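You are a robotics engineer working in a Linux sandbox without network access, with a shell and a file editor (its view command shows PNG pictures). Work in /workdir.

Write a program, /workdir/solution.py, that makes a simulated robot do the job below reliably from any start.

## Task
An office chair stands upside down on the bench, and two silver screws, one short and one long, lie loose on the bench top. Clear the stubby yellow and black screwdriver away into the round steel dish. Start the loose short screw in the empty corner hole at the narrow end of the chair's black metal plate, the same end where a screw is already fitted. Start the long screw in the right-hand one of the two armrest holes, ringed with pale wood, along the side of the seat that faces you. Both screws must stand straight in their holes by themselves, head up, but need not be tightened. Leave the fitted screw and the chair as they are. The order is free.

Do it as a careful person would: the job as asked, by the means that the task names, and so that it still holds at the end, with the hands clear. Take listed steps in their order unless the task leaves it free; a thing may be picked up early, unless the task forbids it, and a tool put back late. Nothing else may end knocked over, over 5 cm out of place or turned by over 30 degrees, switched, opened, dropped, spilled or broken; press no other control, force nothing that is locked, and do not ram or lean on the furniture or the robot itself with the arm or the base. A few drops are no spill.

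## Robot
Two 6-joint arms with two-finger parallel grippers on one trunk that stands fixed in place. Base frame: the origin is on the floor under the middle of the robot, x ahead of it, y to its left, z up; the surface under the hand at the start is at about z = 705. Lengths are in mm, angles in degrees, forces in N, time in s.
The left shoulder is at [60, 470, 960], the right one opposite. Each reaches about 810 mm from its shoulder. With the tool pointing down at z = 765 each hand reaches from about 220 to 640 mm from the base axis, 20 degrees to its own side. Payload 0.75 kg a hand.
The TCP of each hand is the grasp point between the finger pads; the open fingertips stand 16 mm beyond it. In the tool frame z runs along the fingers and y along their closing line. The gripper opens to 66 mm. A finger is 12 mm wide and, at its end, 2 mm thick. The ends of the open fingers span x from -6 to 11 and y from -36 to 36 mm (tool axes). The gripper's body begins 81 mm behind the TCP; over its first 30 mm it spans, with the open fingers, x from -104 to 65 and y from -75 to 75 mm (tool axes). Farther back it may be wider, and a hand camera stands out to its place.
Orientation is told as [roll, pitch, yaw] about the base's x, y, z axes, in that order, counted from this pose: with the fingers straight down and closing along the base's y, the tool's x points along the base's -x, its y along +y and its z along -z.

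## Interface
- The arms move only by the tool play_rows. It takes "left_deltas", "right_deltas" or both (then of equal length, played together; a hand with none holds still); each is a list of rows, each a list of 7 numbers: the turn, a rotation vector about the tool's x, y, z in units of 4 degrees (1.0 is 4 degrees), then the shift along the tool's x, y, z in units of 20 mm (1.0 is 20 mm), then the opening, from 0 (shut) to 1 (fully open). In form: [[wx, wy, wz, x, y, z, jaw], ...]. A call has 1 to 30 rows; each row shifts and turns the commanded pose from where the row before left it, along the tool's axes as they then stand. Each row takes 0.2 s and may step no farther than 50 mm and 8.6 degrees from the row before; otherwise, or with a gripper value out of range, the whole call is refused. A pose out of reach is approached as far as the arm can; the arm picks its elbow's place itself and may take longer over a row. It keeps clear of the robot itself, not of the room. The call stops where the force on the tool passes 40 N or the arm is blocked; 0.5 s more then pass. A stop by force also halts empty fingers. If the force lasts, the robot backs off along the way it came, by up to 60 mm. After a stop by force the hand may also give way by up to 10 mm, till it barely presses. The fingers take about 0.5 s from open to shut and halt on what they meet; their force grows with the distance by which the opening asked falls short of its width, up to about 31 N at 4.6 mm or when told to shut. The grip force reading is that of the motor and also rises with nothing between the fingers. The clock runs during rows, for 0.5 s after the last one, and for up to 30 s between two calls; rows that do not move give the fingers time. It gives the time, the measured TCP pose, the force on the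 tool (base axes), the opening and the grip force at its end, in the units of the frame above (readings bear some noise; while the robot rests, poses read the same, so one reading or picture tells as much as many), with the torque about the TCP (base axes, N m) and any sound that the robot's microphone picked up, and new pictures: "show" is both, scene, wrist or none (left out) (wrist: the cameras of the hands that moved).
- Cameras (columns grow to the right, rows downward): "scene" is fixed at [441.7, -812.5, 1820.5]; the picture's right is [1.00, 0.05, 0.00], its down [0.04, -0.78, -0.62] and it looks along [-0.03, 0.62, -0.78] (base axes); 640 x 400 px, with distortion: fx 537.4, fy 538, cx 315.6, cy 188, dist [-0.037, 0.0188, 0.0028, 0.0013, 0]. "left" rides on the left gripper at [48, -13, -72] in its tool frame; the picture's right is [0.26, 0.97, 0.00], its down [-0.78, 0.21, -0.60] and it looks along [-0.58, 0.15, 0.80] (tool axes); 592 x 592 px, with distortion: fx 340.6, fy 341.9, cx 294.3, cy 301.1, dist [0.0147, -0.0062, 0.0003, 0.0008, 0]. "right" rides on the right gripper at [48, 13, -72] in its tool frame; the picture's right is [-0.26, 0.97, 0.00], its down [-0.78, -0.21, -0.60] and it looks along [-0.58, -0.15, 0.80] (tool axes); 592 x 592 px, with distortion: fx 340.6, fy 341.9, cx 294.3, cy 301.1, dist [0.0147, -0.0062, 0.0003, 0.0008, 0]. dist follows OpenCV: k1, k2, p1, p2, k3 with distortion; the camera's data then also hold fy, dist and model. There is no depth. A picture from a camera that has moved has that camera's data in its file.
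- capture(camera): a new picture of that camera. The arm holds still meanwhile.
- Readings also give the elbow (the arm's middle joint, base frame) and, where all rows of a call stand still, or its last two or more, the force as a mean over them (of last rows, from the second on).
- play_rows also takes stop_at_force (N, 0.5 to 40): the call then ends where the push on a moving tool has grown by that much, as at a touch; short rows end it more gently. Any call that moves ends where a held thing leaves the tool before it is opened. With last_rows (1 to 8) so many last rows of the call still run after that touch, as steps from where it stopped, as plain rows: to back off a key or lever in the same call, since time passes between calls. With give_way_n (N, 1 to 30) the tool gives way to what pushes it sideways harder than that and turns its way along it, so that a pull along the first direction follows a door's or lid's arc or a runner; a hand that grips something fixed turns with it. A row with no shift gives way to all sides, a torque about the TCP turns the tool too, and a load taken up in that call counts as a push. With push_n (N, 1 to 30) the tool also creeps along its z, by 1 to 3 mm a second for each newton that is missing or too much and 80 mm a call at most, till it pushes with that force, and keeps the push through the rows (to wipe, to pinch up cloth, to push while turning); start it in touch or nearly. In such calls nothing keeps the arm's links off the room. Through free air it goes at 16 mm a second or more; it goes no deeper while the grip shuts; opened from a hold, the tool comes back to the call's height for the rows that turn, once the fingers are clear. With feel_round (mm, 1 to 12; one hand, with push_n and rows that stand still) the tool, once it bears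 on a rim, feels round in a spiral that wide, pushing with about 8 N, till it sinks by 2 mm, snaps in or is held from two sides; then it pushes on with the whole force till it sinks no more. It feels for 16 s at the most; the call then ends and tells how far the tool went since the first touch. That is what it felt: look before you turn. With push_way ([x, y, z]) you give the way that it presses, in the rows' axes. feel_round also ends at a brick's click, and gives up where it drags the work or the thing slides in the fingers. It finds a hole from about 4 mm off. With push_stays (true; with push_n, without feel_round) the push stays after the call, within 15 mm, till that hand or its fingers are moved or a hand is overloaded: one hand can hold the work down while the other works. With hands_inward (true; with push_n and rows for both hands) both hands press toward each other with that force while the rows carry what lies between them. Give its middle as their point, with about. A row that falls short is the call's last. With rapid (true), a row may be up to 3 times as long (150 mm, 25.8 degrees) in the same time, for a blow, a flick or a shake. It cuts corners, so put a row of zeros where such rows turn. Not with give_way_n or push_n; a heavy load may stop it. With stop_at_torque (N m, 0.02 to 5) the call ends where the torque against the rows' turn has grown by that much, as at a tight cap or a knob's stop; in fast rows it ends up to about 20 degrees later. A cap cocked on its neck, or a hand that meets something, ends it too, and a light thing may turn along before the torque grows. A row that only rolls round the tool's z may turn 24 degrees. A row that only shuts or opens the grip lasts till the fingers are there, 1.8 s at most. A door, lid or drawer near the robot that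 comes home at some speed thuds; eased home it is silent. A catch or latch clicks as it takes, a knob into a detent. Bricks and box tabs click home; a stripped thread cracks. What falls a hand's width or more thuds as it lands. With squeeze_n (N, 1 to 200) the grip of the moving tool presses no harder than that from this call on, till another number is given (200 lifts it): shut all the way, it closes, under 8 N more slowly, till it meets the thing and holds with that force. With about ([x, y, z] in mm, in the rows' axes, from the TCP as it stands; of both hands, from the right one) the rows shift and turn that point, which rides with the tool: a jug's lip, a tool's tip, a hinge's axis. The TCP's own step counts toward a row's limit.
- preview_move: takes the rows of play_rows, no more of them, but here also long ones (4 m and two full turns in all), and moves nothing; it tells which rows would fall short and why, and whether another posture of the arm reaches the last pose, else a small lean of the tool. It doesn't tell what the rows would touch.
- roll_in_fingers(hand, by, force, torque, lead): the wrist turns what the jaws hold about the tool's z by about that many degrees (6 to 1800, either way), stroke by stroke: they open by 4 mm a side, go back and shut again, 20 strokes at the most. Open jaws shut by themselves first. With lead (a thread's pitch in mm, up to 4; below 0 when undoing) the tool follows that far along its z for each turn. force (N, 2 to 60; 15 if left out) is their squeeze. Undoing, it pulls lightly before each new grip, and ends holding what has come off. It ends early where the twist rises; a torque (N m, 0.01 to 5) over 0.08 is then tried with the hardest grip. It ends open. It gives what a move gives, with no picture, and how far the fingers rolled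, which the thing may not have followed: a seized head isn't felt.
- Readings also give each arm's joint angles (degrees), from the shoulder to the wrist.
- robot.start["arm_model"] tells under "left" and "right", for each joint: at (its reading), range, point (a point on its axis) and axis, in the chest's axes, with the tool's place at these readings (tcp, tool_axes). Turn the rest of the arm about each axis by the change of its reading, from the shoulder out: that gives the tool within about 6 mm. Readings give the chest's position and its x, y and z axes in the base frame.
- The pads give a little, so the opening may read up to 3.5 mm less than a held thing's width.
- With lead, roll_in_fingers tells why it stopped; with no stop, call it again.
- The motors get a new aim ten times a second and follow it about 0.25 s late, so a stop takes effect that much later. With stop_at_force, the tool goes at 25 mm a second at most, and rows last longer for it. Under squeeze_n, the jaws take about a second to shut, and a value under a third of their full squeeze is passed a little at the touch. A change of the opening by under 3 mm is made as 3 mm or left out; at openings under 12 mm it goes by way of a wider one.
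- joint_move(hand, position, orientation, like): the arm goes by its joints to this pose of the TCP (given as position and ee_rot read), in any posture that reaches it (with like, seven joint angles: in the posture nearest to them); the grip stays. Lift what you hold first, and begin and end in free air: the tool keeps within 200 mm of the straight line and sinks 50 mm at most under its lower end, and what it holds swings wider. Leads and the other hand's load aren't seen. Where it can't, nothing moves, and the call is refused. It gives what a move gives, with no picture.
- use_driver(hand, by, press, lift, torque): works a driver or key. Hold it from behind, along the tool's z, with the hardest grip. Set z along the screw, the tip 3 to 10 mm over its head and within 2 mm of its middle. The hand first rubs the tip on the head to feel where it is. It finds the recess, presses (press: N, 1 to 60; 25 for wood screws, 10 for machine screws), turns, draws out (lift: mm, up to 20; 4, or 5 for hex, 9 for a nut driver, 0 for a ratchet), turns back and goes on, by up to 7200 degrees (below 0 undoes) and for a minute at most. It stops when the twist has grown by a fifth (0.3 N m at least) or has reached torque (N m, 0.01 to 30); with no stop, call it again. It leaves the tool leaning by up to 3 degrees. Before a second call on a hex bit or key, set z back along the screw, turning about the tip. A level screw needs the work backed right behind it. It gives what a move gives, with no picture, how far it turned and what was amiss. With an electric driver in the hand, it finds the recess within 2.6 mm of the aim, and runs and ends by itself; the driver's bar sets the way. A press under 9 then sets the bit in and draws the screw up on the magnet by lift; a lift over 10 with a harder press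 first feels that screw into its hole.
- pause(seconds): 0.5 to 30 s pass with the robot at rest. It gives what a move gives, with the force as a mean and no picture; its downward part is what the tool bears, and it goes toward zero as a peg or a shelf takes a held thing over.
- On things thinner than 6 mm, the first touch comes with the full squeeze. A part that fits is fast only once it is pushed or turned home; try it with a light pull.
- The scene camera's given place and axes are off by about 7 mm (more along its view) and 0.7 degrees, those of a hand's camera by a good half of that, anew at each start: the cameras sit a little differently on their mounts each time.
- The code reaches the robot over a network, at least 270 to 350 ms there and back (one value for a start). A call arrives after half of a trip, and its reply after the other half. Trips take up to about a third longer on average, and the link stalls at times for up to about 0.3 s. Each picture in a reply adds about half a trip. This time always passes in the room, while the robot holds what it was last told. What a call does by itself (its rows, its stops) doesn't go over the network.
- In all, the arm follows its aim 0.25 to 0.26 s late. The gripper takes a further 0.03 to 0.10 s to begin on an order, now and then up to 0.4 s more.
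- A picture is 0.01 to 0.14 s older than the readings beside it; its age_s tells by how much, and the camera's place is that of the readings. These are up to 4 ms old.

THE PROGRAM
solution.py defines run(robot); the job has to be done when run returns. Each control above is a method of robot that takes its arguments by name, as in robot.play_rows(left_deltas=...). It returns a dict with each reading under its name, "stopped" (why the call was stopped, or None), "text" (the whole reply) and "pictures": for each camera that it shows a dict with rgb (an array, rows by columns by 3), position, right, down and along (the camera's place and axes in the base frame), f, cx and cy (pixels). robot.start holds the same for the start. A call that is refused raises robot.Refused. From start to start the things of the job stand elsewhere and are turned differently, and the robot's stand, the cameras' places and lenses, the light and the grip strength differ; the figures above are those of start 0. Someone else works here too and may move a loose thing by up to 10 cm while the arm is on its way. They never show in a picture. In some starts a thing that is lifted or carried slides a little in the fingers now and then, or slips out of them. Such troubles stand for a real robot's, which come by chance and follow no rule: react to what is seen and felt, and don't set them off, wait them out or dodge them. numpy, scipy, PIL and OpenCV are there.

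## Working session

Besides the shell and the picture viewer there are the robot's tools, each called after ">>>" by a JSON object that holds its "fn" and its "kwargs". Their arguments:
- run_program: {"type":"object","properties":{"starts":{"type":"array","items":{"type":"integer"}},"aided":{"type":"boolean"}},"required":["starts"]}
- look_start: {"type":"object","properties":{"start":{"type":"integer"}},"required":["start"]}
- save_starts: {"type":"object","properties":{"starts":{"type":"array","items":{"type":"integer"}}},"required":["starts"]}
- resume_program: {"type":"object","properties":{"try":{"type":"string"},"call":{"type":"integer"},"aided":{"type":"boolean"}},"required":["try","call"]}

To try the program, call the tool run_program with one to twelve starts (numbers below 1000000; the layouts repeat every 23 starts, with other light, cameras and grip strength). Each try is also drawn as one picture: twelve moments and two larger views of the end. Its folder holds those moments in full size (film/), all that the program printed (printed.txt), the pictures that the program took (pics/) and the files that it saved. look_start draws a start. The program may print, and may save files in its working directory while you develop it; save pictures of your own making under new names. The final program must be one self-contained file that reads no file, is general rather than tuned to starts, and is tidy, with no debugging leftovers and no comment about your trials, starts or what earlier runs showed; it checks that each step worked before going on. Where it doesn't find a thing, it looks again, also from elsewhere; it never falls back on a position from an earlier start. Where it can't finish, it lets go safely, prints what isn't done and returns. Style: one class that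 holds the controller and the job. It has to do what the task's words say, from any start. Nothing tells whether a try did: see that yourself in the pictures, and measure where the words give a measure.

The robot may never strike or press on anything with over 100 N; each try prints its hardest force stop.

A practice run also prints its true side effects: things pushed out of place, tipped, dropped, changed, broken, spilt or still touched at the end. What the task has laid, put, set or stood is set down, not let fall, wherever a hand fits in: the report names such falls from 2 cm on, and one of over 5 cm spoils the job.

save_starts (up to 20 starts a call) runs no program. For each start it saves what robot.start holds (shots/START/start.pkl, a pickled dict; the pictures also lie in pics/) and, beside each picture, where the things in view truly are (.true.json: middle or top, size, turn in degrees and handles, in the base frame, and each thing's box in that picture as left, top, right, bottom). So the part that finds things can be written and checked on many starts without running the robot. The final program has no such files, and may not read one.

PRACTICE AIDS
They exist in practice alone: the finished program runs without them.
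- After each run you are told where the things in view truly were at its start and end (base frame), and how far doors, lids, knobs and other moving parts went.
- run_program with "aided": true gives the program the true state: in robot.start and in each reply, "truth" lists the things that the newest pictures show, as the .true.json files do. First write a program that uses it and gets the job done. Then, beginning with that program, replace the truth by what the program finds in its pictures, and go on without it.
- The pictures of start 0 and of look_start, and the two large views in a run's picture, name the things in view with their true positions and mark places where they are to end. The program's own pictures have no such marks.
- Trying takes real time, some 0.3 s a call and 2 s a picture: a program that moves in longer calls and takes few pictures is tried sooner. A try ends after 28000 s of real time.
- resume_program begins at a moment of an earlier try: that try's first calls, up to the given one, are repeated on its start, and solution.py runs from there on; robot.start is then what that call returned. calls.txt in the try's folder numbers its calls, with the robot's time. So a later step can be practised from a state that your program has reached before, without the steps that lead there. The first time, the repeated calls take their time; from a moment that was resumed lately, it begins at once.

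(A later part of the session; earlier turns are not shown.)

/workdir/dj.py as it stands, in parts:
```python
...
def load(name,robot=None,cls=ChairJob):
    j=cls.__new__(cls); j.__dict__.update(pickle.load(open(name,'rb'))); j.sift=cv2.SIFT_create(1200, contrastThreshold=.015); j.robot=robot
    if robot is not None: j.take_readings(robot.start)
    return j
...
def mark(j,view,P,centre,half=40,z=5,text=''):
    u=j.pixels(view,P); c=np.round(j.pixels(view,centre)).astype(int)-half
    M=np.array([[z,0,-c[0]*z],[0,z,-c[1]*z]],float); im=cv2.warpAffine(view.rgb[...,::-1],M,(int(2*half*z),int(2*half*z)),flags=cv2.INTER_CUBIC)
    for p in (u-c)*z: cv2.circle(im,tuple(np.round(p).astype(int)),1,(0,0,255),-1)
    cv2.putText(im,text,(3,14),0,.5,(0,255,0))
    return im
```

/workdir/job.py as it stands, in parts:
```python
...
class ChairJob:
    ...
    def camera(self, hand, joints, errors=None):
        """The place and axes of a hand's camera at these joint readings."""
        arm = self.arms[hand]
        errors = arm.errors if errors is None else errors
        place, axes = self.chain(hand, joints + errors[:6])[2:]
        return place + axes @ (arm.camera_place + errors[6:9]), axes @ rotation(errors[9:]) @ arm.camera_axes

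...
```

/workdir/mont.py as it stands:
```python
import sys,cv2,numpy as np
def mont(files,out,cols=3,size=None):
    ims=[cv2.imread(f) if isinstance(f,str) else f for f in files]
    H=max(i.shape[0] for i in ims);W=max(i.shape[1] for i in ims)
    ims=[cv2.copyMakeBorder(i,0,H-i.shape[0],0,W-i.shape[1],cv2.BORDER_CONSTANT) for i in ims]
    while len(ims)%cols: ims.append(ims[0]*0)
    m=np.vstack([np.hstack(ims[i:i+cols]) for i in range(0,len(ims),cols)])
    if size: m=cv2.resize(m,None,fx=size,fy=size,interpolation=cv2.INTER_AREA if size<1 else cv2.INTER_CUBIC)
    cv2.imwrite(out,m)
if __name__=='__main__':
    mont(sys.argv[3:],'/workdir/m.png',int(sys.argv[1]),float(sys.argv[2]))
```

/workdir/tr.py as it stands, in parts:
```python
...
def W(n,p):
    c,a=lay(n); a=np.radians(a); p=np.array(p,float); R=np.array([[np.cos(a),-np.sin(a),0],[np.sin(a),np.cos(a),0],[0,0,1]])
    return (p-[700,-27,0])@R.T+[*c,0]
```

>>> {"fn": "run_program", "kwargs": {"starts": [0,1,2,4,5,9,15,20]}}

```text
start 0: the program ran to its end; ended at 283 s after 94 calls; force stops 0; side effects: none; picture: runs/028_start0/film.png
truly, at the start (base frame, mm): stubby screwdriver middle [515.0, -56.0, 801.0], turned -17.0 degrees; screw dish middle [298.0, -227.0, 718.0], turned 56.0 degrees; short screw middle [364.0, 169.0, 710.0], turned 0.0 degrees; near left plate hole top [641.0, 80.0, 780.0], turned -102.0 degrees; long screw middle [335.0, 86.0, 710.0], turned -90.0 degrees; near right armrest hole top [510.0, -65.0, 780.0], turned -102.0 degrees; castor middle [399.0, -2.0, 1167.0], turned -102.0 degrees; castor socket middle [567.0, -296.0, 1135.0], turned to 0.0 degrees (shut 0.0, open 360.0); castor middle [645.0, 251.0, 1167.0], turned -102.0 degrees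; gas lift middle [700.0, -27.0, 1061.0], slid to -0.0 (shut -100.0, open 0.0); five-star base middle [700.0, -27.0, 1120.0], turned to -0.0 degrees (shut 0.0, open 360.0); tension knob middle [700.0, -101.0, 852.0], turned to 360.0 degrees (shut 0.0, open 1440.0)
truly, at the end (base frame, mm): stubby screwdriver middle [282.0, -235.0, 728.0], turned 22.0 degrees; screw dish middle [298.0, -227.0, 718.0], turned 56.0 degrees; short screw middle [364.0, 169.0, 710.0], turned 0.0 degrees; near left plate hole top [641.0, 80.0, 780.0], turned -102.0 degrees; long screw middle [335.0, 86.0, 710.0], turned -90.0 degrees; near right armrest hole top [510.0, -65.0, 780.0], turned -102.0 degrees; tilt housing middle [700.0, -34.0, 840.0], turned to -0.0 degrees (shut 0.0, open 12.0); tilt mechanism middle [700.0, -21.0, 803.0], turned -90.0 degrees; red screwdriver middle [694.0, 143.0, 800.0], turned 174.0 degrees; chair seat middle [718.0, -13.0, 745.0], turned -102.0 degrees; short screw middle [759.0, 80.0, 779.0], turned -82.0 degrees; tension knob middle [700.0, -102.0, 852.0], turned to 360.0 degrees (shut 0.0, open 1440.0); height lever middle [797.0, -2.0, 845.0], turned to -0.0 degrees (shut 0.0, open 12.0); gas lift middle [700.0, -27.0, 1061.0], slid to -0.0 (shut -100.0, open 0.0); five-star base middle [700.0, -27.0, 1120.0], turned to -0.0 degrees (shut 0.0, open 360.0); castor middle [645.0, 251.0, 1167.0], turned -102.0 degrees
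truly, parts that move: castor socket turns from 0 (shut) to 360 (open) degrees: 0 at the start, 0 to 0 on the way, 0 at the end; gas lift slides from -100 (shut) to 0 (open) mm: -0 at the start, -0 to -0 on the way, -0 at the end; five-star base turns from 0 (shut) to 360 (open) degrees: -0 at the start, -0 to -0 on the way, -0 at the end; tension knob turns from 0 (shut) to 1440 (open) degrees: 360 at the start, 360 to 360 on the way, 360 at the end; tilt housing turns from 0 (shut) to 12 (open) degrees: -0 at the start, -0 to -0 on the way, -0 at the end; height lever turns from 0 (shut) to 12 (open) degrees: -0 at the start, -0 to -0 on the way, -0 at the end
282.0588629245758

start 1: the program ran to its end; ended at 281 s after 94 calls; force stops 0; side effects: none; picture: runs/028_start1/film.png
truly, at the start (base frame, mm): stubby screwdriver middle [465.0, -56.0, 801.0], turned -17.0 degrees; screw dish middle [264.0, -156.0, 718.0], turned -110.0 degrees; short screw middle [314.0, 169.0, 710.0], turned 0.0 degrees; near left plate hole top [591.0, 80.0, 780.0], turned -102.0 degrees; long screw middle [285.0, 86.0, 710.0], turned -90.0 degrees; near right armrest hole top [460.0, -65.0, 780.0], turned -102.0 degrees; castor middle [349.0, -2.0, 1167.0], turned -102.0 degrees; castor socket middle [518.0, -296.0, 1135.0], turned to 0.0 degrees (shut 0.0, open 360.0); gas lift middle [650.0, -27.0, 1061.0], slid to -0.0 (shut -100.0, open 0.0); five-star base middle [650.0, -27.0, 1120.0], turned to -0.0 degrees (shut 0.0, open 360.0); tension knob middle [650.0, -101.0, 852.0], turned to 360.0 degrees (shut 0.0, open 1440.0)
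truly, at the end (base frame, mm): stubby screwdriver middle [249.0, -148.0, 728.0], turned -14.0 degrees; screw dish middle [263.0, -157.0, 718.0], turned -111.0 degrees; short screw middle [314.0, 169.0, 710.0], turned 0.0 degrees; near left plate hole top [591.0, 80.0, 780.0], turned -102.0 degrees; long screw middle [285.0, 86.0, 710.0], turned -90.0 degrees; near right armrest hole top [460.0, -65.0, 780.0], turned -102.0 degrees; tilt housing middle [650.0, -34.0, 840.0], turned to -0.0 degrees (shut 0.0, open 12.0); tilt mechanism middle [650.0, -21.0, 803.0], turned -90.0 degrees; red screwdriver middle [644.0, 143.0, 800.0], turned 174.0 degrees; chair seat middle [668.0, -13.0, 745.0], turned -102.0 degrees; short screw middle [709.0, 80.0, 779.0], turned -82.0 degrees; tension knob middle [650.0, -101.0, 852.0], turned to 360.0 degrees (shut 0.0, open 1440.0); height lever middle [747.0, -2.0, 845.0], turned to -0.0 degrees (shut 0.0, open 12.0); gas lift middle [650.0, -27.0, 1061.0], slid to -0.0 (shut -100.0, open 0.0); five-star base middle [650.0, -27.0, 1120.0], turned to -0.0 degrees (shut 0.0, open 360.0); castor middle [349.0, -2.0, 1167.0], turned -102.0 degrees
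truly, parts that move: castor socket turns from 0 (shut) to 360 (open) degrees: 0 at the start, 0 to 0 on the way, 0 at the end; gas lift slides from -100 (shut) to 0 (open) mm: -0 at the start, -0 to -0 on the way, -0 at the end; five-star base turns from 0 (shut) to 360 (open) degrees: -0 at the start, -0 to -0 on the way, -0 at the end; tension knob turns from 0 (shut) to 1440 (open) degrees: 360 at the start, 360 to 360 on the way, 360 at the end; tilt housing turns from 0 (shut) to 12 (open) degrees: -0 at the start, -0 to -0 on the way, -0 at the end; height lever turns from 0 (shut) to 12 (open) degrees: -0 at the start, -0 to -0 on the way, -0 at the end
271.18271803855896

start 2: the program ran to its end; ended at 273 s after 89 calls; force stops 0; side effects: none; picture: runs/028_start2/film.png
truly, at the start (base frame, mm): stubby screwdriver middle [465.0, -106.0, 801.0], turned -17.0 degrees; screw dish middle [247.0, -211.0, 718.0], turned 26.0 degrees; short screw middle [314.0, 119.0, 710.0], turned 0.0 degrees; near left plate hole top [591.0, 30.0, 780.0], turned -102.0 degrees; long screw middle [285.0, 36.0, 710.0], turned -90.0 degrees; near right armrest hole top [460.0, -115.0, 780.0], turned -102.0 degrees; castor socket middle [517.0, -346.0, 1135.0], turned to 0.0 degrees (shut 0.0, open 360.0); castor middle [349.0, -52.0, 1167.0], turned -102.0 degrees; gas lift middle [650.0, -77.0, 1061.0], slid to -0.0 (shut -100.0, open 0.0); five-star base middle [650.0, -77.0, 1120.0], turned to -0.0 degrees (shut 0.0, open 360.0); tension knob middle [650.0, -151.0, 852.0], turned to 360.0 degrees (shut 0.0, open 1440.0); tilt housing middle [650.0, -84.0, 840.0], turned to -0.0 degrees (shut 0.0, open 12.0); red screwdriver middle [644.0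, 93.0, 800.0], turned 174.0 degrees; tilt mechanism middle [650.0, -71.0, 803.0], turned -90.0 degrees; chair seat middle [668.0, -63.0, 745.0], turned -102.0 degrees; short screw middle [709.0, 30.0, 779.0], turned -82.0 degrees
truly, at the end (base frame, mm): stubby screwdriver middle [472.0, -116.0, 799.0], turned -57.0 degrees; screw dish middle [262.0, -288.0, 718.0], turned 26.0 degrees; short screw middle [314.0, 119.0, 710.0], turned 0.0 degrees; near left plate hole top [591.0, 30.0, 780.0], turned -102.0 degrees; long screw middle [285.0, 36.0, 710.0], turned -90.0 degrees; near right armrest hole top [460.0, -115.0, 780.0], turned -102.0 degrees; tilt housing middle [650.0, -84.0, 840.0], turned to -0.0 degrees (shut 0.0, open 12.0); tilt mechanism middle [650.0, -71.0, 803.0], turned -90.0 degrees; red screwdriver middle [644.0, 93.0, 800.0], turned 174.0 degrees; chair seat middle [668.0, -63.0, 745.0], turned -102.0 degrees; short screw middle [709.0, 30.0, 779.0], turned -82.0 degrees; tension knob middle [650.0, -151.0, 852.0], turned to 360.0 degrees (shut 0.0, open 1440.0); height lever middle [747.0, -52.0, 845.0], turned to -0.0 degrees (shut 0.0, open 12.0); gas lift middle [650.0, -77.0, 1061.0], slid to -0.0 (shut -100.0, open 0.0); five-star base middle [650.0, -77.0, 1120.0], turned to -0.0 degrees (shut 0.0, open 360.0); castor middle [349.0, -52.0, 1167.0], turned -102.0 degrees
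truly, parts that move: castor socket turns from 0 (shut) to 360 (open) degrees: 0 at the start, 0 to 0 on the way, 0 at the end; gas lift slides from -100 (shut) to 0 (open) mm: -0 at the start, -0 to -0 on the way, -0 at the end; five-star base turns from 0 (shut) to 360 (open) degrees: -0 at the start, -0 to -0 on the way, -0 at the end; tension knob turns from 0 (shut) to 1440 (open) degrees: 360 at the start, 360 to 360 on the way, 360 at the end; tilt housing turns from 0 (shut) to 12 (open) degrees: -0 at the start, -0 to -0 on the way, -0 at the end; height lever turns from 0 (shut) to 12 (open) degrees: -0 at the start, -0 to -0 on the way, -0 at the end
255.13133692741394

start 4: the program ran to its end; ended at 116 s after 40 calls; force stops 0; side effects: none; picture: runs/028_start4/film.png
truly, at the start (base frame, mm): stubby screwdriver middle [515.0, 44.0, 801.0], turned -17.0 degrees; screw dish middle [303.0, -51.0, 718.0], turned -79.0 degrees; short screw middle [364.0, 269.0, 710.0], turned 0.0 degrees; near left plate hole top [641.0, 180.0, 780.0], turned -102.0 degrees; long screw middle [335.0, 186.0, 710.0], turned -90.0 degrees; near right armrest hole top [510.0, 35.0, 780.0], turned -102.0 degrees; castor middle [399.0, 98.0, 1167.0], turned -102.0 degrees; tension knob middle [700.0, -1.0, 852.0], turned to 360.0 degrees (shut 0.0, open 1440.0); gas lift middle [700.0, 73.0, 1061.0], slid to -0.0 (shut -100.0, open 0.0); tilt housing middle [700.0, 66.0, 840.0], turned to -0.0 degrees (shut 0.0, open 12.0); five-star base middle [700.0, 73.0, 1120.0], turned to -0.0 degrees (shut 0.0, open 360.0); tilt mechanism middle [700.0, 79.0, 803.0], turned -90.0 degrees; chair seat middle [718.0, 87.0, 745.0], turned -102.0 degrees
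truly, at the end (base frame, mm): stubby screwdriver middle [515.0, 44.0, 801.0], turned -17.0 degrees; screw dish middle [303.0, -51.0, 718.0], turned -79.0 degrees; short screw middle [364.0, 269.0, 710.0], turned 0.0 degrees; near left plate hole top [641.0, 180.0, 780.0], turned -102.0 degrees; long screw middle [335.0, 186.0, 710.0], turned -90.0 degrees; near right armrest hole top [510.0, 35.0, 780.0], turned -102.0 degrees; tension knob middle [700.0, -1.0, 852.0], turned to 360.0 degrees (shut 0.0, open 1440.0); tilt housing middle [700.0, 66.0, 840.0], turned to -0.0 degrees (shut 0.0, open 12.0); tilt mechanism middle [700.0, 79.0, 803.0], turned -90.0 degrees; chair seat middle [718.0, 87.0, 745.0], turned -102.0 degrees; castor middle [399.0, 98.0, 1167.0], turned -102.0 degrees; gas lift middle [700.0, 73.0, 1061.0], slid to -0.0 (shut -100.0, open 0.0); five-star base middle [700.0, 73.0, 1120.0], turned to -0.0 degrees (shut 0.0, open 360.0); height lever middle [797.0, 98.0, 845.0], turned to -0.0 degrees (shut 0.0, open 12.0); short screw middle [759.0, 180.0, 779.0], turned -82.0 degrees; red screwdriver middle [694.0, 243.0, 800.0], turned 174.0 degrees
truly, parts that move: tension knob turns from 0 (shut) to 1440 (open) degrees: 360 at the start, 360 to 360 on the way, 360 at the end; gas lift slides from -100 (shut) to 0 (open) mm: -0 at the start, -0 to -0 on the way, -0 at the end; tilt housing turns from 0 (shut) to 12 (open) degrees: -0 at the start, -0 to -0 on the way, -0 at the end; five-star base turns from 0 (shut) to 360 (open) degrees: -0 at the start, -0 to -0 on the way, -0 at the end; height lever turns from 0 (shut) to 12 (open) degrees: -0 at the start, -0 to -0 on the way, -0 at the end
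102.80056953430176

start 5: the program ran to its end; ended at 256 s after 83 calls; force stops 0; side effects: none; picture: runs/028_start5/film.png
truly, at the start (base frame, mm): stubby screwdriver middle [396.0, -191.0, 801.0], turned -62.0 degrees; screw dish middle [223.0, -42.0, 718.0], turned 61.0 degrees; short screw middle [447.0, 74.0, 710.0], turned -45.0 degrees; near left plate hole top [581.0, -184.0, 780.0], turned -147.0 degrees; long screw middle [368.0, 37.0, 710.0], turned -135.0 degrees; near right armrest hole top [385.0, -194.0, 780.0], turned -147.0 degrees; castor middle [352.0, -71.0, 1167.0], turned -147.0 degrees; gas lift middle [547.0, -302.0, 1061.0], slid to -0.0 (shut -100.0, open 0.0); five-star base middle [547.0, -302.0, 1120.0], turned to -0.0 degrees (shut 0.0, open 360.0); tension knob middle [494.0, -354.0, 852.0], turned to 360.0 degrees (shut 0.0, open 1440.0); tilt housing middle [542.0, -307.0, 840.0], turned to -0.0 degrees (shut 0.0, open 12.0); tilt mechanism middle [551.0, -297.0, 803.0], turned -135.0 degrees; height lever middle [633.0, -353.0, 845.0], turned to -0.0 degrees (shut 0.0, open 12.0); chair seat middle [569.0, -305.0, 745.0], turned -147.0 degrees; castor socket middle [719.0, -57.0, 1135.0], turned to -0.0 degrees (shut 0.0, open 360.0); castor middle [704.0, -66.0, 1167.0], turned -147.0 degrees
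truly, at the end (base frame, mm): stubby screwdriver middle [208.0, -38.0, 727.0], turned -85.0 degrees; screw dish middle [223.0, -42.0, 718.0], turned 61.0 degrees; short screw middle [447.0, 74.0, 710.0], turned -45.0 degrees; near left plate hole top [581.0, -184.0, 780.0], turned -147.0 degrees; long screw middle [368.0, 37.0, 710.0], turned -135.0 degrees; near right armrest hole top [385.0, -194.0, 780.0], turned -147.0 degrees; castor middle [352.0, -71.0, 1167.0], turned -147.0 degrees; tilt housing middle [542.0, -307.0, 840.0], turned to -0.0 degrees (shut 0.0, open 12.0); gas lift middle [547.0, -302.0, 1061.0], slid to -0.0 (shut -100.0, open 0.0); tilt mechanism middle [551.0, -297.0, 803.0], turned -135.0 degrees; tension knob middle [494.0, -354.0, 852.0], turned to 360.0 degrees (shut 0.0, open 1440.0); five-star base middle [547.0, -302.0, 1120.0], turned to -0.0 degrees (shut 0.0, open 360.0); chair seat middle [569.0, -305.0, 745.0], turned -147.0 degrees; red screwdriver middle [663.0, -177.0, 800.0], turned 129.0 degrees; short screw middle [664.0, -268.0, 779.0], turned -127.0 degrees; height lever middle [633.0, -353.0, 845.0], turned to -0.0 degrees (shut 0.0, open 12.0)
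truly, parts that move: gas lift slides from -100 (shut) to 0 (open) mm: -0 at the start, -0 to -0 on the way, -0 at the end; five-star base turns from 0 (shut) to 360 (open) degrees: -0 at the start, -0 to -0 on the way, -0 at the end; tension knob turns from 0 (shut) to 1440 (open) degrees: 360 at the start, 360 to 360 on the way, 360 at the end; tilt housing turns from 0 (shut) to 12 (open) degrees: -0 at the start, -0 to -0 on the way, -0 at the end; height lever turns from 0 (shut) to 12 (open) degrees: -0 at the start, -0 to -0 on the way, -0 at the end; castor socket turns from 0 (shut) to 360 (open) degrees: -0 at the start, -0 to -0 on the way, -0 at the end
267.03606057167053

start 9: the program ran to its end; ended at 283 s after 93 calls; force stops 0; side effects: none; picture: runs/028_start9/film.png
truly, at the start (base frame, mm): stubby screwdriver middle [465.0, -156.0, 801.0], turned -17.0 degrees; screw dish middle [249.0, -186.0, 718.0], turned -166.0 degrees; short screw middle [314.0, 69.0, 710.0], turned 0.0 degrees; near left plate hole top [591.0, -20.0, 780.0], turned -102.0 degrees; long screw middle [285.0, -14.0, 710.0], turned -90.0 degrees; near right armrest hole top [460.0, -165.0, 780.0], turned -102.0 degrees; castor socket middle [517.0, -396.0, 1135.0], turned to 0.0 degrees (shut 0.0, open 360.0); gas lift middle [650.0, -127.0, 1061.0], slid to -0.0 (shut -100.0, open 0.0); five-star base middle [650.0, -127.0, 1120.0], turned to -0.0 degrees (shut 0.0, open 360.0); red screwdriver middle [644.0, 43.0, 800.0], turned 174.0 degrees; tension knob middle [650.0, -201.0, 852.0], turned to 360.0 degrees (shut 0.0, open 1440.0); tilt housing middle [650.0, -134.0, 840.0], turned to -0.0 degrees (shut 0.0, open 12.0); short screw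 middle [709.0, -20.0, 779.0], turned -82.0 degrees; tilt mechanism middle [650.0, -121.0, 803.0], turned -90.0 degrees; chair seat middle [668.0, -113.0, 745.0], turned -102.0 degrees; height lever middle [747.0, -102.0, 845.0], turned to -0.0 degrees (shut 0.0, open 12.0)
truly, at the end (base frame, mm): stubby screwdriver middle [235.0, -197.0, 728.0], turned 44.0 degrees; screw dish middle [249.0, -186.0, 718.0], turned -166.0 degrees; short screw middle [314.0, 69.0, 710.0], turned 0.0 degrees; near left plate hole top [591.0, -20.0, 780.0], turned -102.0 degrees; long screw middle [285.0, -14.0, 710.0], turned -90.0 degrees; near right armrest hole top [460.0, -165.0, 780.0], turned -102.0 degrees; tilt housing middle [650.0, -134.0, 840.0], turned to -0.0 degrees (shut 0.0, open 12.0); red screwdriver middle [644.0, 43.0, 800.0], turned 174.0 degrees; tilt mechanism middle [650.0, -121.0, 803.0], turned -90.0 degrees; short screw middle [709.0, -20.0, 779.0], turned -82.0 degrees; chair seat middle [668.0, -113.0, 745.0], turned -102.0 degrees; tension knob middle [650.0, -201.0, 852.0], turned to 360.0 degrees (shut 0.0, open 1440.0); height lever middle [747.0, -102.0, 845.0], turned to -0.0 degrees (shut 0.0, open 12.0); gas lift middle [650.0, -127.0, 1061.0], slid to -0.0 (shut -100.0, open 0.0); five-star base middle [650.0, -127.0, 1120.0], turned to -0.0 degrees (shut 0.0, open 360.0); castor middle [349.0, -102.0, 1167.0], turned -102.0 degrees
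truly, parts that move: castor socket turns from 0 (shut) to 360 (open) degrees: 0 at the start, 0 to 0 on the way, 0 at the end; gas lift slides from -100 (shut) to 0 (open) mm: -0 at the start, -0 to -0 on the way, -0 at the end; five-star base turns from 0 (shut) to 360 (open) degrees: -0 at the start, -0 to -0 on the way, -0 at the end; tension knob turns from 0 (shut) to 1440 (open) degrees: 360 at the start, 360 to 360 on the way, 360 at the end; tilt housing turns from 0 (shut) to 12 (open) degrees: -0 at the start, -0 to -0 on the way, -0 at the end; height lever turns from 0 (shut) to 12 (open) degrees: -0 at the start, -0 to -0 on the way, -0 at the end
280.7145266532898

start 15: the program ran to its end; ended at 299 s after 96 calls; force stops 0; side effects: none; picture: runs/028_start15/film.png
truly, at the start (base frame, mm): stubby screwdriver middle [515.0, -56.0, 801.0], turned -17.0 degrees; screw dish middle [312.0, -184.0, 718.0], turned -86.0 degrees; short screw middle [364.0, 169.0, 710.0], turned 0.0 degrees; near left plate hole top [641.0, 80.0, 780.0], turned -102.0 degrees; long screw middle [335.0, 86.0, 710.0], turned -90.0 degrees; near right armrest hole top [510.0, -65.0, 780.0], turned -102.0 degrees; castor middle [398.0, -38.0, 1167.0], turned -96.0 degrees; spray bottle trigger middle [654.0, -756.0, 930.0], turned to -0.0 degrees (shut 0.0, open 20.0); rubber mallet middle [535.0, -620.0, 734.0], turned -88.0 degrees; spray bottle middle [690.0, -750.0, 840.0], turned 10.0 degrees; gas lift middle [700.0, -27.0, 1061.0], slid to -0.0 (shut -100.0, open 0.0); five-star base middle [700.0, -27.0, 1120.0], turned to 6.8 degrees (shut 0.0, open 360.0)
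truly, at the end (base frame, mm): stubby screwdriver middle [334.0, -190.0, 729.0], turned -177.0 degrees; screw dish middle [314.0, -185.0, 718.0], turned -85.0 degrees; short screw middle [364.0, 169.0, 710.0], turned 0.0 degrees; near left plate hole top [641.0, 80.0, 780.0], turned -102.0 degrees; long screw middle [335.0, 86.0, 710.0], turned -90.0 degrees; near right armrest hole top [510.0, -65.0, 780.0], turned -102.0 degrees; tilt housing middle [700.0, -34.0, 840.0], turned to -0.0 degrees (shut 0.0, open 12.0); tilt mechanism middle [700.0, -21.0, 803.0], turned -90.0 degrees; chair seat middle [718.0, -13.0, 745.0], turned -102.0 degrees; red screwdriver middle [694.0, 143.0, 800.0], turned 174.0 degrees; short screw middle [759.0, 80.0, 779.0], turned -82.0 degrees; tension knob middle [700.0, -101.0, 852.0], turned to 360.0 degrees (shut 0.0, open 1440.0); gas lift middle [700.0, -27.0, 1061.0], slid to -0.0 (shut -100.0, open 0.0); height lever middle [797.0, -2.0, 845.0], turned to -0.0 degrees (shut 0.0, open 12.0); five-star base middle [700.0, -27.0, 1120.0], turned to 6.8 degrees (shut 0.0, open 360.0); castor middle [398.0, -38.0, 1167.0], turned -96.0 degrees
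truly, parts that move: spray bottle trigger turns from 0 (shut) to 20 (open) degrees: -0 at the start, -0 to -0 on the way, -0 at the end; gas lift slides from -100 (shut) to 0 (open) mm: -0 at the start, -0 to -0 on the way, -0 at the end; five-star base turns from 0 (shut) to 360 (open) degrees: 6.8 at the start, 6.8 to 6.8 on the way, 6.8 at the end; castor socket turns from 0 (shut) to 360 (open) degrees: 0 at the start, 0 to 0 on the way, 0 at the end; tension knob turns from 0 (shut) to 1440 (open) degrees: 360 at the start, 360 to 360 on the way, 360 at the end; tilt housing turns from 0 (shut) to 12 (open) degrees: -0 at the start, -0 to -0 on the way, -0 at the end; height lever turns from 0 (shut) to 12 (open) degrees: -0 at the start, -0 to -0 on the way, -0 at the end
283.6881968975067

start 20: the program ran to its end; ended at 260 s after 91 calls; force stops 0; side effects: none; picture: runs/028_start20/film.png
truly, at the start (base frame, mm): stubby screwdriver middle [396.0, -191.0, 801.0], turned -62.0 degrees; screw dish middle [234.0, -73.0, 718.0], turned 147.0 degrees; short screw middle [447.0, 74.0, 710.0], turned -45.0 degrees; near left plate hole top [581.0, -185.0, 780.0], turned -147.0 degrees; long screw middle [368.0, 37.0, 710.0], turned -135.0 degrees; near right armrest hole top [385.0, -194.0, 780.0], turned -147.0 degrees; gas lift middle [546.0, -302.0, 1061.0], slid to -0.0 (shut -100.0, open 0.0); five-star base middle [546.0, -302.0, 1120.0], turned to -0.0 degrees (shut 0.0, open 360.0); castor middle [352.0, -71.0, 1167.0], turned -147.0 degrees; tension knob middle [494.0, -355.0, 852.0], turned to 360.0 degrees (shut 0.0, open 1440.0); tilt housing middle [542.0, -307.0, 840.0], turned to -0.0 degrees (shut 0.0,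 open 12.0); tilt mechanism middle [551.0, -297.0, 803.0], turned -135.0 degrees; height lever middle [633.0, -353.0, 845.0], turned to -0.0 degrees (shut 0.0, open 12.0); chair seat middle [569.0, -305.0, 745.0], turned -147.0 degrees; short screw middle [664.0, -268.0, 779.0], turned -127.0 degrees; red screwdriver middle [663.0, -177.0, 800.0], turned 129.0 degrees
truly, at the end (base frame, mm): stubby screwdriver middle [258.0, -84.0, 730.0], turned 45.0 degrees; screw dish middle [304.0, -85.0, 718.0], turned 150.0 degrees; short screw middle [447.0, 74.0, 710.0], turned -45.0 degrees; near left plate hole top [581.0, -185.0, 780.0], turned -147.0 degrees; long screw middle [368.0, 37.0, 710.0], turned -135.0 degrees; castor socket middle [262.0, -399.0, 1135.0], turned to 0.0 degrees (shut 0.0, open 360.0); castor middle [352.0, -71.0, 1167.0], turned -147.0 degrees; tilt housing middle [542.0, -307.0, 840.0], turned to -0.0 degrees (shut 0.0, open 12.0); gas lift middle [546.0, -302.0, 1061.0], slid to -0.0 (shut -100.0, open 0.0); tilt mechanism middle [551.0, -297.0, 803.0], turned -135.0 degrees; chair seat middle [569.0, -305.0, 745.0], turned -147.0 degrees; five-star base middle [546.0, -302.0, 1120.0], turned to -0.0 degrees (shut 0.0, open 360.0); red screwdriver middle [663.0, -177.0, 800.0], turned 129.0 degrees; short screw middle [664.0, -268.0, 779.0], turned -127.0 degrees; height lever middle [633.0, -353.0, 845.0], turned to -0.0 degrees (shut 0.0, open 12.0); castor middle [704.0, -67.0, 1167.0], turned -147.0 degrees
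truly, parts that move: gas lift slides from -100 (shut) to 0 (open) mm: -0 at the start, -0 to -0 on the way, -0 at the end; five-star base turns from 0 (shut) to 360 (open) degrees: -0 at the start, -0 to -0 on the way, -0 at the end; tension knob turns from 0 (shut) to 1440 (open) degrees: 360 at the start, 360 to 360 on the way, 360 at the end; tilt housing turns from 0 (shut) to 12 (open) degrees: -0 at the start, -0 to -0 on the way, -0 at the end; height lever turns from 0 (shut) to 12 (open) degrees: -0 at the start, -0 to -0 on the way, -0 at the end; castor socket turns from 0 (shut) to 360 (open) degrees: 0 at the start, 0 to 0 on the way, 0 at the end
259.2077429294586
```

```bash
cd /workdir && for s in 0 1 2 4 5 9 15 20; do echo "== $s"; cut -c1-260 runs/028_start$s/log.txt | grep -v "^ *\[" | head -40; done
```

```text
== 0
legs 27 0.36144028945826606
dish namespace(place=array([ 300., -228.,  705.]), score=np.float32(0.6195317))
dish namespace(place=array([ 302., -232.,  705.]), score=np.float32(0.3713791))
driver [506.02 -65.25 785.  ] 350 3.0538864
driver [506.02 -65.25 785.  ] 345 2.493278
namespace(hand='right', index=np.int64(4), place=array([493.84, -64.33, 808.37]), axes=array([[-0.97,  0.25,  0.07],
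True
driver [506.02 -65.25 785.  ] 345 2.1991923
True [-0.2 -2.   0.7]
32.9
True 32.8
dish namespace(place=array([ 300., -228.,  705.]), score=np.float32(0.31486267))
True [ 1.8   0.15 -1.6 ]
driver [ 290. -230.  710.] 180 3.0720446
right False 191.4325319853883 -6.988044785239637 73.46631977807817 [  47.17   27.28   91.36  -19.36   36.19 -143.11]
right False 197.81754887963265 -32.448312614713004 45.659910830542465 [ 50.57  29.42  86.5  -27.48  43.06  55.25]
right False 198.61939234115346 39.12173345555333 34.85831648685709 [ 23.9   32.98  87.44  48.24  48.76 -89.43]
right True 246.36438519751272 -15.678517730066865 51.42544405547339 [  52.36   45.52   64.81  -45.12   31.01 -120.33]
right True 246.8773591049184 -34.912133207193115 40.87255133036493 [ 52.42  45.75  64.22 -44.08  31.33 148.16]
right True 241.87045520048866 31.816643596653257 33.38833547440617 [  33.2    45.56   66.99   44.19   29.63 -147.87]
left False 167.78238044248496 6.106207637892645 57.82733450094634 [  55.65   42.12   74.49  -26.37   29.9  -141.87]
left False 186.55111128612063 -29.310403341706063 36.93953505064763 [ 41.81  42.56  70.31  32.53  36.95 -96.25]
left False 193.1231038085565 30.392208140853896 39.43111396856917 [ 60.    43.09  66.99 -35.43  40.6   57.65]
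left True 190.69154795632153 15.8914301121686 61.64397853619388 [  43.01   42.31   68.86  -32.72   37.83 -128.05]
left True 190.3543399688848 -31.272763535575386 45.64601982431377 [  28.85   39.87   73.34   24.58   30.71 -126.27]
left True 187.67097499803305 26.12683126366305 37.89555907843869 [ 42.8   42.95  67.97 -32.56  38.15  50.93]
== 1
legs 26 0.3906314941872885
dish namespace(place=array([ 258., -154.,  705.]), score=np.float32(0.56235397))
dish namespace(place=array([ 260., -156.,  705.]), score=np.float32(0.3681904))
driver [447.02 -63.25 785.  ] 350 2.178079
driver [445.02 -63.25 785.  ] 345 2.5729308
namespace(hand='right', index=np.int64(3), place=array([433.26, -60.74, 804.88]), axes=array([[ 0.97, -0.26,  0.04],
True
driver [457.02 -61.25 785.  ] 335 2.0970595
True [-1.91 -2.91  0.15]
31.2
True 31.2
dish namespace(place=array([ 254., -152.,  705.]), score=np.float32(0.31967315))
True [ 1.97  3.48 -0.05]
driver [ 266. -158.  710.] 315 2.358729
right False 196.39569898568067 -9.421574102806012 73.46152561787663 [  53.28   20.85  102.11  -26.06   33.42 -131.72]
right False 167.79990711237824 -40.26374108369525 51.91598372728356 [ 51.27  32.84  82.29 -16.18  50.86  47.76]
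right False 204.61992561967253 34.02848765924172 35.73793283455657 [ 27.16  23.83 102.3   53.56  42.19 -94.17]
right True 195.0928557653955 -1.7440220928392947 63.42617753162194 [  49.15   49.22   57.34  -14.75   35.58 -157.92]
right True 250.9004320583645 -37.56830947088953 41.908196995599305 [ 57.25  38.45  77.54 -54.1   30.78 162.71]
right True 250.17446529112428 33.979048034582185 29.414470549899253 [  31.42   41.51   71.85   54.43   37.79 -121.48]
left False 173.63270540953437 -32.52032430440656 70.1940004652998 [ 48.22  41.46  69.    15.47  45.24 148.1 ]
left False 198.51431147318874 -30.610113449109306 47.802232466465696 [ 48.29  39.79  67.17  16.27  45.38 -76.98]
left False 198.64983710721566 34.287946295695725 34.49573814656448 [ 65.87  38.46  77.17 -41.17  40.39  67.89]
left True 196.67594450999732 -1.5323035015112936 73.9828068239038 [  40.99   36.82   72.53  -12.11   42.62 -155.84]
left True 161.59690264117017 -35.496724461832116 43.4953573170121 [ 31.29  44.76  64.4   19.55  45.9  -84.57]
left True 198.55128229001485 29.275728260317077 35.594954946788334 [ 47.47  34.6   83.06 -40.5   35.05  63.9 ]
== 2
legs 25 0.19967212120844585
dish namespace(place=array([ 244., -208.,  705.]), score=np.float32(0.5479666))
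dish namespace(place=array([ 262., -288.,  705.]), score=np.float32(0.32347035))
driver [ 452.02 -111.25  785.  ] 345 3.548004
driver [ 446.02 -107.25  785.  ] 225 2.4986403
namespace(hand='right', index=np.int64(2), place=array([454.42, -98.85, 804.56]), axes=array([[-0.69, -0.71,  0.15],
True
driver [ 450.02 -109.25  785.  ] 345 2.3303652
False [ 0.82  0.09 27.91]
0.0
True 0.0
dish namespace(place=array([ 272., -282.,  705.]), score=np.float32(0.2553878))
True [ 0.03 -0.26 -1.54]
driver [ 166. -268.  710.] 0 0.27
right False 186.20186464966363 -4.410855892654382 72.1207715758611 [  48.2    15.67  110.54  -25.1    29.01 -136.41]
right False 193.64620175372755 -33.87604481746017 46.19145390136958 [ 52.44  17.52 106.18 -32.6   37.45  63.28]
right False 192.34321163951378 37.770963586398956 35.85084820935243 [ 20.87  22.35 106.22  53.38  45.43 -99.73]
right True 194.1604929115158 -11.793505022049292 63.340781882418916 [  49.86   44.07   65.34  -27.66   36.77 -137.05]
right True 191.1417293533696 -35.37343324143571 41.210203940057355 [ 49.83  44.37  65.77 -28.41  35.88  88.81]
right True 191.2377939103299 25.95255872949619 36.35382656426608 [ 35.95  44.13  66.27  26.58  35.95 -85.98]
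left False 167.53704270273076 11.418640272841444 59.079926025781795 [  63.59   44.8    69.48  -31.44   35.39 -131.7 ]
left False 188.27584899460078 -35.21111743434625 44.36423880162979 [  49.65   41.67   70.99   26.83   33.32 -130.61]
left False 189.27584063040806 24.71975679406286 37.583368931093325 [ 63.8   42.82  68.14 -31.57  36.36  48.64]
left True 186.1025878889932 3.24519881274027 73.0381840403804 [  44.58   44.84   58.41  -12.84   49.29 -153.31]
left True 189.68592432830945 -28.001392465433355 36.728593518502656 [ 28.34  44.17  65.3   38.27  46.22 -65.09]
left True 190.86491239741207 32.66970488977584 36.11452487421 [ 50.96  42.09  69.39 -37.26  41.77  61.08]
== 4
legs 30 0.39202327821442084
dish namespace(place=array([302., -46., 705.]), score=np.float32(0.54662347))
dish namespace(place=array([306., -52., 705.]), score=np.float32(0.36601204))
driver [493.  44. 785.] 345 1.7469652
driver [499.  48. 785.] 345 2.2298565
None None
Traceback (most recent call last):
  File "solution.py", line 8, in run
    j.survey(); j.clear_driver()
                ~~~~~~~~~~~~~~^^
  File "/workdir/job.py", line 783, in clear_driver
    hand = take.hand
           ^^^^^^^^^
AttributeError: 'NoneType' object has no attribute 'hand'
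== 5
legs 29 0.3190371764451275
dish namespace(place=array([224., -44., 705.]), score=np.float32(0.50326854))
dish namespace(place=array([222., -44., 705.]), score=np.float32(0.45772573))
driver [ 382.39 -193.53  785.  ] 300 3.1860042
driver [ 382.39 -189.53  785.  ] 300 2.4775567
namespace(hand='right', index=np.int64(3), place=array([ 375.29, -178.74,  805.93]), axes=array([[ 0.41, -0.86,  0.31],
True
driver [ 384.39 -191.53  785.  ] 300 2.0308824
True [-0.88 -1.    0.14]
30.8
True 30.4
dish namespace(place=array([230., -44., 705.]), score=np.float32(0.4084079))
False [ 0.33  5.16 11.63]
driver [240. -32. 710.] 0 1.3683735
right False 172.82668191380358 12.959699013741655 83.79032309182335 [ 52.99  13.65 113.79 -25.06  46.44 -98.63]
right False 204.6681848955771 -35.56844054749266 45.08395929165402 [ 56.41   0.66 130.39 -39.75  33.11  75.14]
right True 246.67043855822982 -45.78223586401001 50.547766858380214 [ 56.62  32.22  90.8  -57.63  63.29 -68.86]
right True 256.12975713012537 -37.73561067609969 36.52220206390888 [ 56.69  30.84  90.21 -57.42  63.88  20.25]
left False 168.92961225411958 -7.956353364490653 58.0574948656174 [  65.96   46.69   66.     -8.84   30.24 -167.78]
left False 194.89816019991991 -25.062710791216944 44.64494614387143 [  61.83   43.96   65.9    13.04   31.06 -109.16]
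left False 190.48906617251703 33.40731384591121 26.12507069099543 [ 77.11  48.66  66.07 -55.41  37.69  78.24]
left True 304.6782458670091 11.949356342975868 48.553545955229254 [  62.63   41.73   63.06  -37.94   33.97 -128.68]
left True 298.1515378818567 -16.131535772719403 30.819649182886078 [ 41.    44.92  58.62  39.63  38.63 -54.41]
left True 302.38122375940645 26.45489430657508 35.75706395121122 [ 62.84  42.1   62.93 -38.46  33.81  96.31]
== 9
legs 29 0.11058281821690844
dish namespace(place=array([ 246., -186.,  705.]), score=np.float32(0.577438))
dish namespace(place=array([ 244., -186.,  705.]), score=np.float32(0.3932205))
driver [ 449.02 -162.25  785.  ] 345 3.1863277
driver [ 443.02 -160.25  785.  ] 225 2.6015549
namespace(hand='right', index=np.int64(1), place=array([ 451.75, -152.57,  805.77]), axes=array([[ 0.71,  0.7 ,  0.05],
True
driver [ 455.02 -154.25  785.  ] 335 2.5903246
True [-1.39  0.28  0.02]
26.3
True 26.3
dish namespace(place=array([ 248., -186.,  705.]), score=np.float32(0.26093245))
True [ 1.66  1.81 -1.5 ]
driver [ 256. -178.  710.] 30 2.7763367
right False 153.74983003352276 21.026717449408622 83.48377534406232 [  44.69   23.05  100.43  -19.85   44.39 -121.96]
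right False 159.6811484973282 -32.20265390408167 52.972715807329074 [ 42.57  20.19 104.06 -16.09  39.2   41.33]
right False 194.17954317634297 29.905717913884814 36.7804495544854 [  17.17   13.79  119.43   59.64   37.5  -101.34]
right True 189.17071800059546 31.43737627661003 62.73116285509816 [ 31.25  38.37  77.22  34.49  33.16 127.33]
right True 245.25014284903006 -31.30982954923739 29.38643207326401 [ 56.73  30.39  91.95 -64.66  37.05  92.08]
right True 189.63166541083416 15.319462908713824 36.300922731945676 [ 31.6   38.32  76.93  34.39  33.29 -52.29]
left False 174.79744260859175 15.341557719213618 48.372519786910395 [  68.13   50.8    66.39  -52.99   30.93 -109.11]
left False 246.80980749498153 -29.99247012122204 46.861457810417384 [  52.29   40.05   65.39   20.53   38.15 -121.99]
left False 195.5988987347645 37.44539452985888 31.66187959047005 [ 68.41  48.6   65.82 -53.1   30.89 116.15]
left True 195.42545575311829 -1.8174422959823957 63.41228819796762 [  45.97   42.21   69.18  -12.88   30.35 -160.87]
left True 193.12798519750982 -36.59026513959345 44.70814083578789 [  37.13   44.85   64.56   25.39   36.09 -129.05]
left True 196.4345467044832 23.30989349252542 35.92295175245137 [ 50.7   45.22  63.41 -28.42  38.07  43.64]
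== 15
legs 33 0.2980228986360671
dish namespace(place=array([ 310., -182.,  705.]), score=np.float32(0.58584917))
dish namespace(place=array([ 314., -188.,  705.]), score=np.float32(0.35066792))
driver [496. -60. 785.] 350 3.0041876
driver [498. -54. 785.] 345 2.3645613
namespace(hand='right', index=np.int64(4), place=array([485.82, -53.07, 808.37]), axes=array([[-0.97,  0.25,  0.07],
True
driver [498. -54. 785.] 345 2.0015378
True [-3.05 -1.1  -0.  ]
33.7
True 33.6
dish namespace(place=array([ 314., -182.,  705.]), score=np.float32(0.46322903))
True [ 0.47  0.38 -1.72]
driver [ 326. -190.  710.] 5 2.9743772
right False 193.38591395615063 -5.532534365519382 72.59552562063539 [  48.67   26.34   92.69  -20.24   35.41 -141.71]
right False 198.87828008194145 -35.470129351019374 45.95932587050018 [ 52.32  28.93  87.31 -28.24  43.93  57.09]
right False 199.26103771639856 36.744947218508045 35.67719000240989 [ 25.01  31.62  89.73  48.82  47.28 -89.33]
right True 249.93137956390044 -14.925655587866114 51.380186174932845 [  53.98   44.61   65.79  -47.06   31.87 -117.88]
right True 247.32212657268158 -35.25496988851183 41.63882028306026 [ 54.22  45.11  65.51 -45.76  32.31 151.63]
right True 249.9370923085467 29.758818029196988 35.178317643318124 [  34.75   42.73   69.84   44.11   27.85 -146.93]
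left False 169.32142079027483 -26.712428516238745 72.00677709362853 [ 47.78  46.17  61.05   7.43  46.18 163.66]
left False 202.38712843560359 -27.8041048470987 35.17329904001337 [ 38.45  43.91  65.92  38.97  46.51 -66.56]
left False 200.86890177023363 32.088435898748436 34.17670903861636 [ 61.08  41.33  71.57 -37.38  39.12  60.13]
left True 196.79084170657174 -8.70596191326134 74.327261975659 [  37.18   43.12   61.29   -8.89   47.14 -161.99]
left True 198.98828677426908 -35.40684136944272 36.47336876319455 [  24.57   40.63   71.85   36.56   38.94 -103.67]
left True 200.34766777600117 39.66177262334103 34.433195303734514 [ 47.1   45.    63.87 -38.67  48.68  67.34]
== 20
legs 27 0.3161085064246967
dish namespace(place=array([226., -70., 705.]), score=np.float32(0.48627225))
dish namespace(place=array([262., -66., 705.]), score=np.float32(0.34488365))
driver [ 376.29 -180.29  785.  ] 305 2.8891673
driver [ 378.29 -176.29  785.  ] 300 2.4218493
namespace(hand='right', index=np.int64(3), place=array([ 371.18, -165.5 ,  805.93]), axes=array([[-0.41,  0.86,  0.31],
True
driver [ 400.29 -176.29  785.  ] 315 2.2716098
True [-3.79 -2.88 -1.9 ]
32.1
True 32.1
dish namespace(place=array([316., -88., 705.]), score=np.float32(0.28408188))
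True [ 4.28 -3.33 -1.56]
driver [256. -74. 710.] 230 2.960519
right False 165.96773976961336 29.918392744268154 82.95724203004487 [ 53.56  14.26 113.22 -24.93  47.09 -97.16]
right False 198.09068354472566 -36.317370871636335 44.563218978906875 [ 57.82   1.04 130.24 -40.79  33.47  77.68]
right False 248.15051642242432 33.17043889050418 35.10736627726523 [ 10.94 -11.52 155.52  92.36  35.54 140.19]
left False 185.3698867726104 -38.29088037598393 38.01890936861762 [  57.07   48.16   62.87   26.83   37.91 -133.02]
left False 198.88354919382832 32.54270163150097 26.934745531407167 [ 77.57  46.31  70.39 -58.13  36.62  81.71]
left True 248.71039392193185 12.106144142627969 50.51265102708424 [  60.3    50.35   54.77  -36.33   32.24 -131.66]
left True 307.91333294913534 -16.932201145072476 31.383951458840833 [ 39.62  40.05  67.02  43.78  36.83 -59.96]
left True 305.4302736613825 25.18626823808559 36.02403770599386 [ 62.11  38.24  69.87 -40.45  31.56  98.43]
```

```bash
cd /workdir && cat > t8.py <<'E'
from dj import *
from mont import mont
from tr import W
import glob
ims=[]
for s in (0,1,2,4,5,9,15,20):
    j=load(f'runs/028_start{s}/state.pkl')
    P=W(f'028_start{s}',np.array([515,-56,801.]))
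    n=[i for i,v in enumerate(j.views) if not hasattr(v,'tag')][-1]
    v=j.views[n]
    print(s,n,len(j.views),j.camera(v.hand,v.joints)[0]-P)
    ims.append(mark(j,v,P[None],P,110,2,str(s)))
cv2.imwrite('m.png',np.vstack([np.hstack(ims[:4]),np.hstack(ims[4:])]))
E
cat tr.py; python t8.py; ls runs/028_start0/pics | head -60
```

```text
import json,numpy as np
LAY={'A':([700,-27],0),'B':([650,-27],0),'C':([650,-77],0),'D':([650,-127],0),'E':([700,73],0),'F':([546.5,-302],-45)}
OF={}
for k,v in dict(A=(0,3,7,15),B=(1,8),C=(2,6,11,12,16,18,19,22),D=(9,10,13,21),E=(4,17),F=(5,14,20)).items():
    for s in v: OF[s]=k
def lay(n):
    s=int(str(n).split('start')[-1].strip('/')); return LAY[OF[s%23]]
def W(n,p):
    c,a=lay(n); a=np.radians(a); p=np.array(p,float); R=np.array([[np.cos(a),-np.sin(a),0],[np.sin(a),np.cos(a),0],[0,0,1]])
    return (p-[700,-27,0])@R.T+[*c,0]
0 17 30 [-89.8  -19.93 148.59]
1 17 30 [-101.37  -41.87  149.36]
2 17 30 [-89.64 -35.19 141.77]
4 17 18 [-56.75 -25.63 150.72]
5 17 28 [-92.61  38.04 154.96]
9 17 30 [-92.69 -34.15 137.02]
15 17 30 [-96.33  -1.39 151.49]
20 17 26 [-98.59  49.89 148.53]
000_left.json
000_left.png
000_right.json
000_right.png
000_scene.json
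000_scene.png
009_right.json
009_right.png
012_right.json
012_right.png
014_right.json
014_right.png
017_right.json
017_right.png
019_right.json
019_right.png
022_right.json
022_right.png
027_left.json
027_left.png
030_left.json
030_left.png
032_left.json
032_left.png
036_left.json
036_left.png
038_left.json
038_left.png
041_left.json
041_left.png
044_left.json
044_left.png
050_right.json
050_right.png
054_right.json
054_right.png
057_right.json
057_right.png
062_right.json
062_right.png
079_right.json
079_right.png
088_right.json
088_right.png
091_right.json
091_right.png
095_right.json
095_right.png
098_right.json
098_right.png
100_right.json
100_right.png
105_right.json
105_right.png
109_right.json
109_right.png
113_left.json
113_left.png
115_left.json
115_left.png
```

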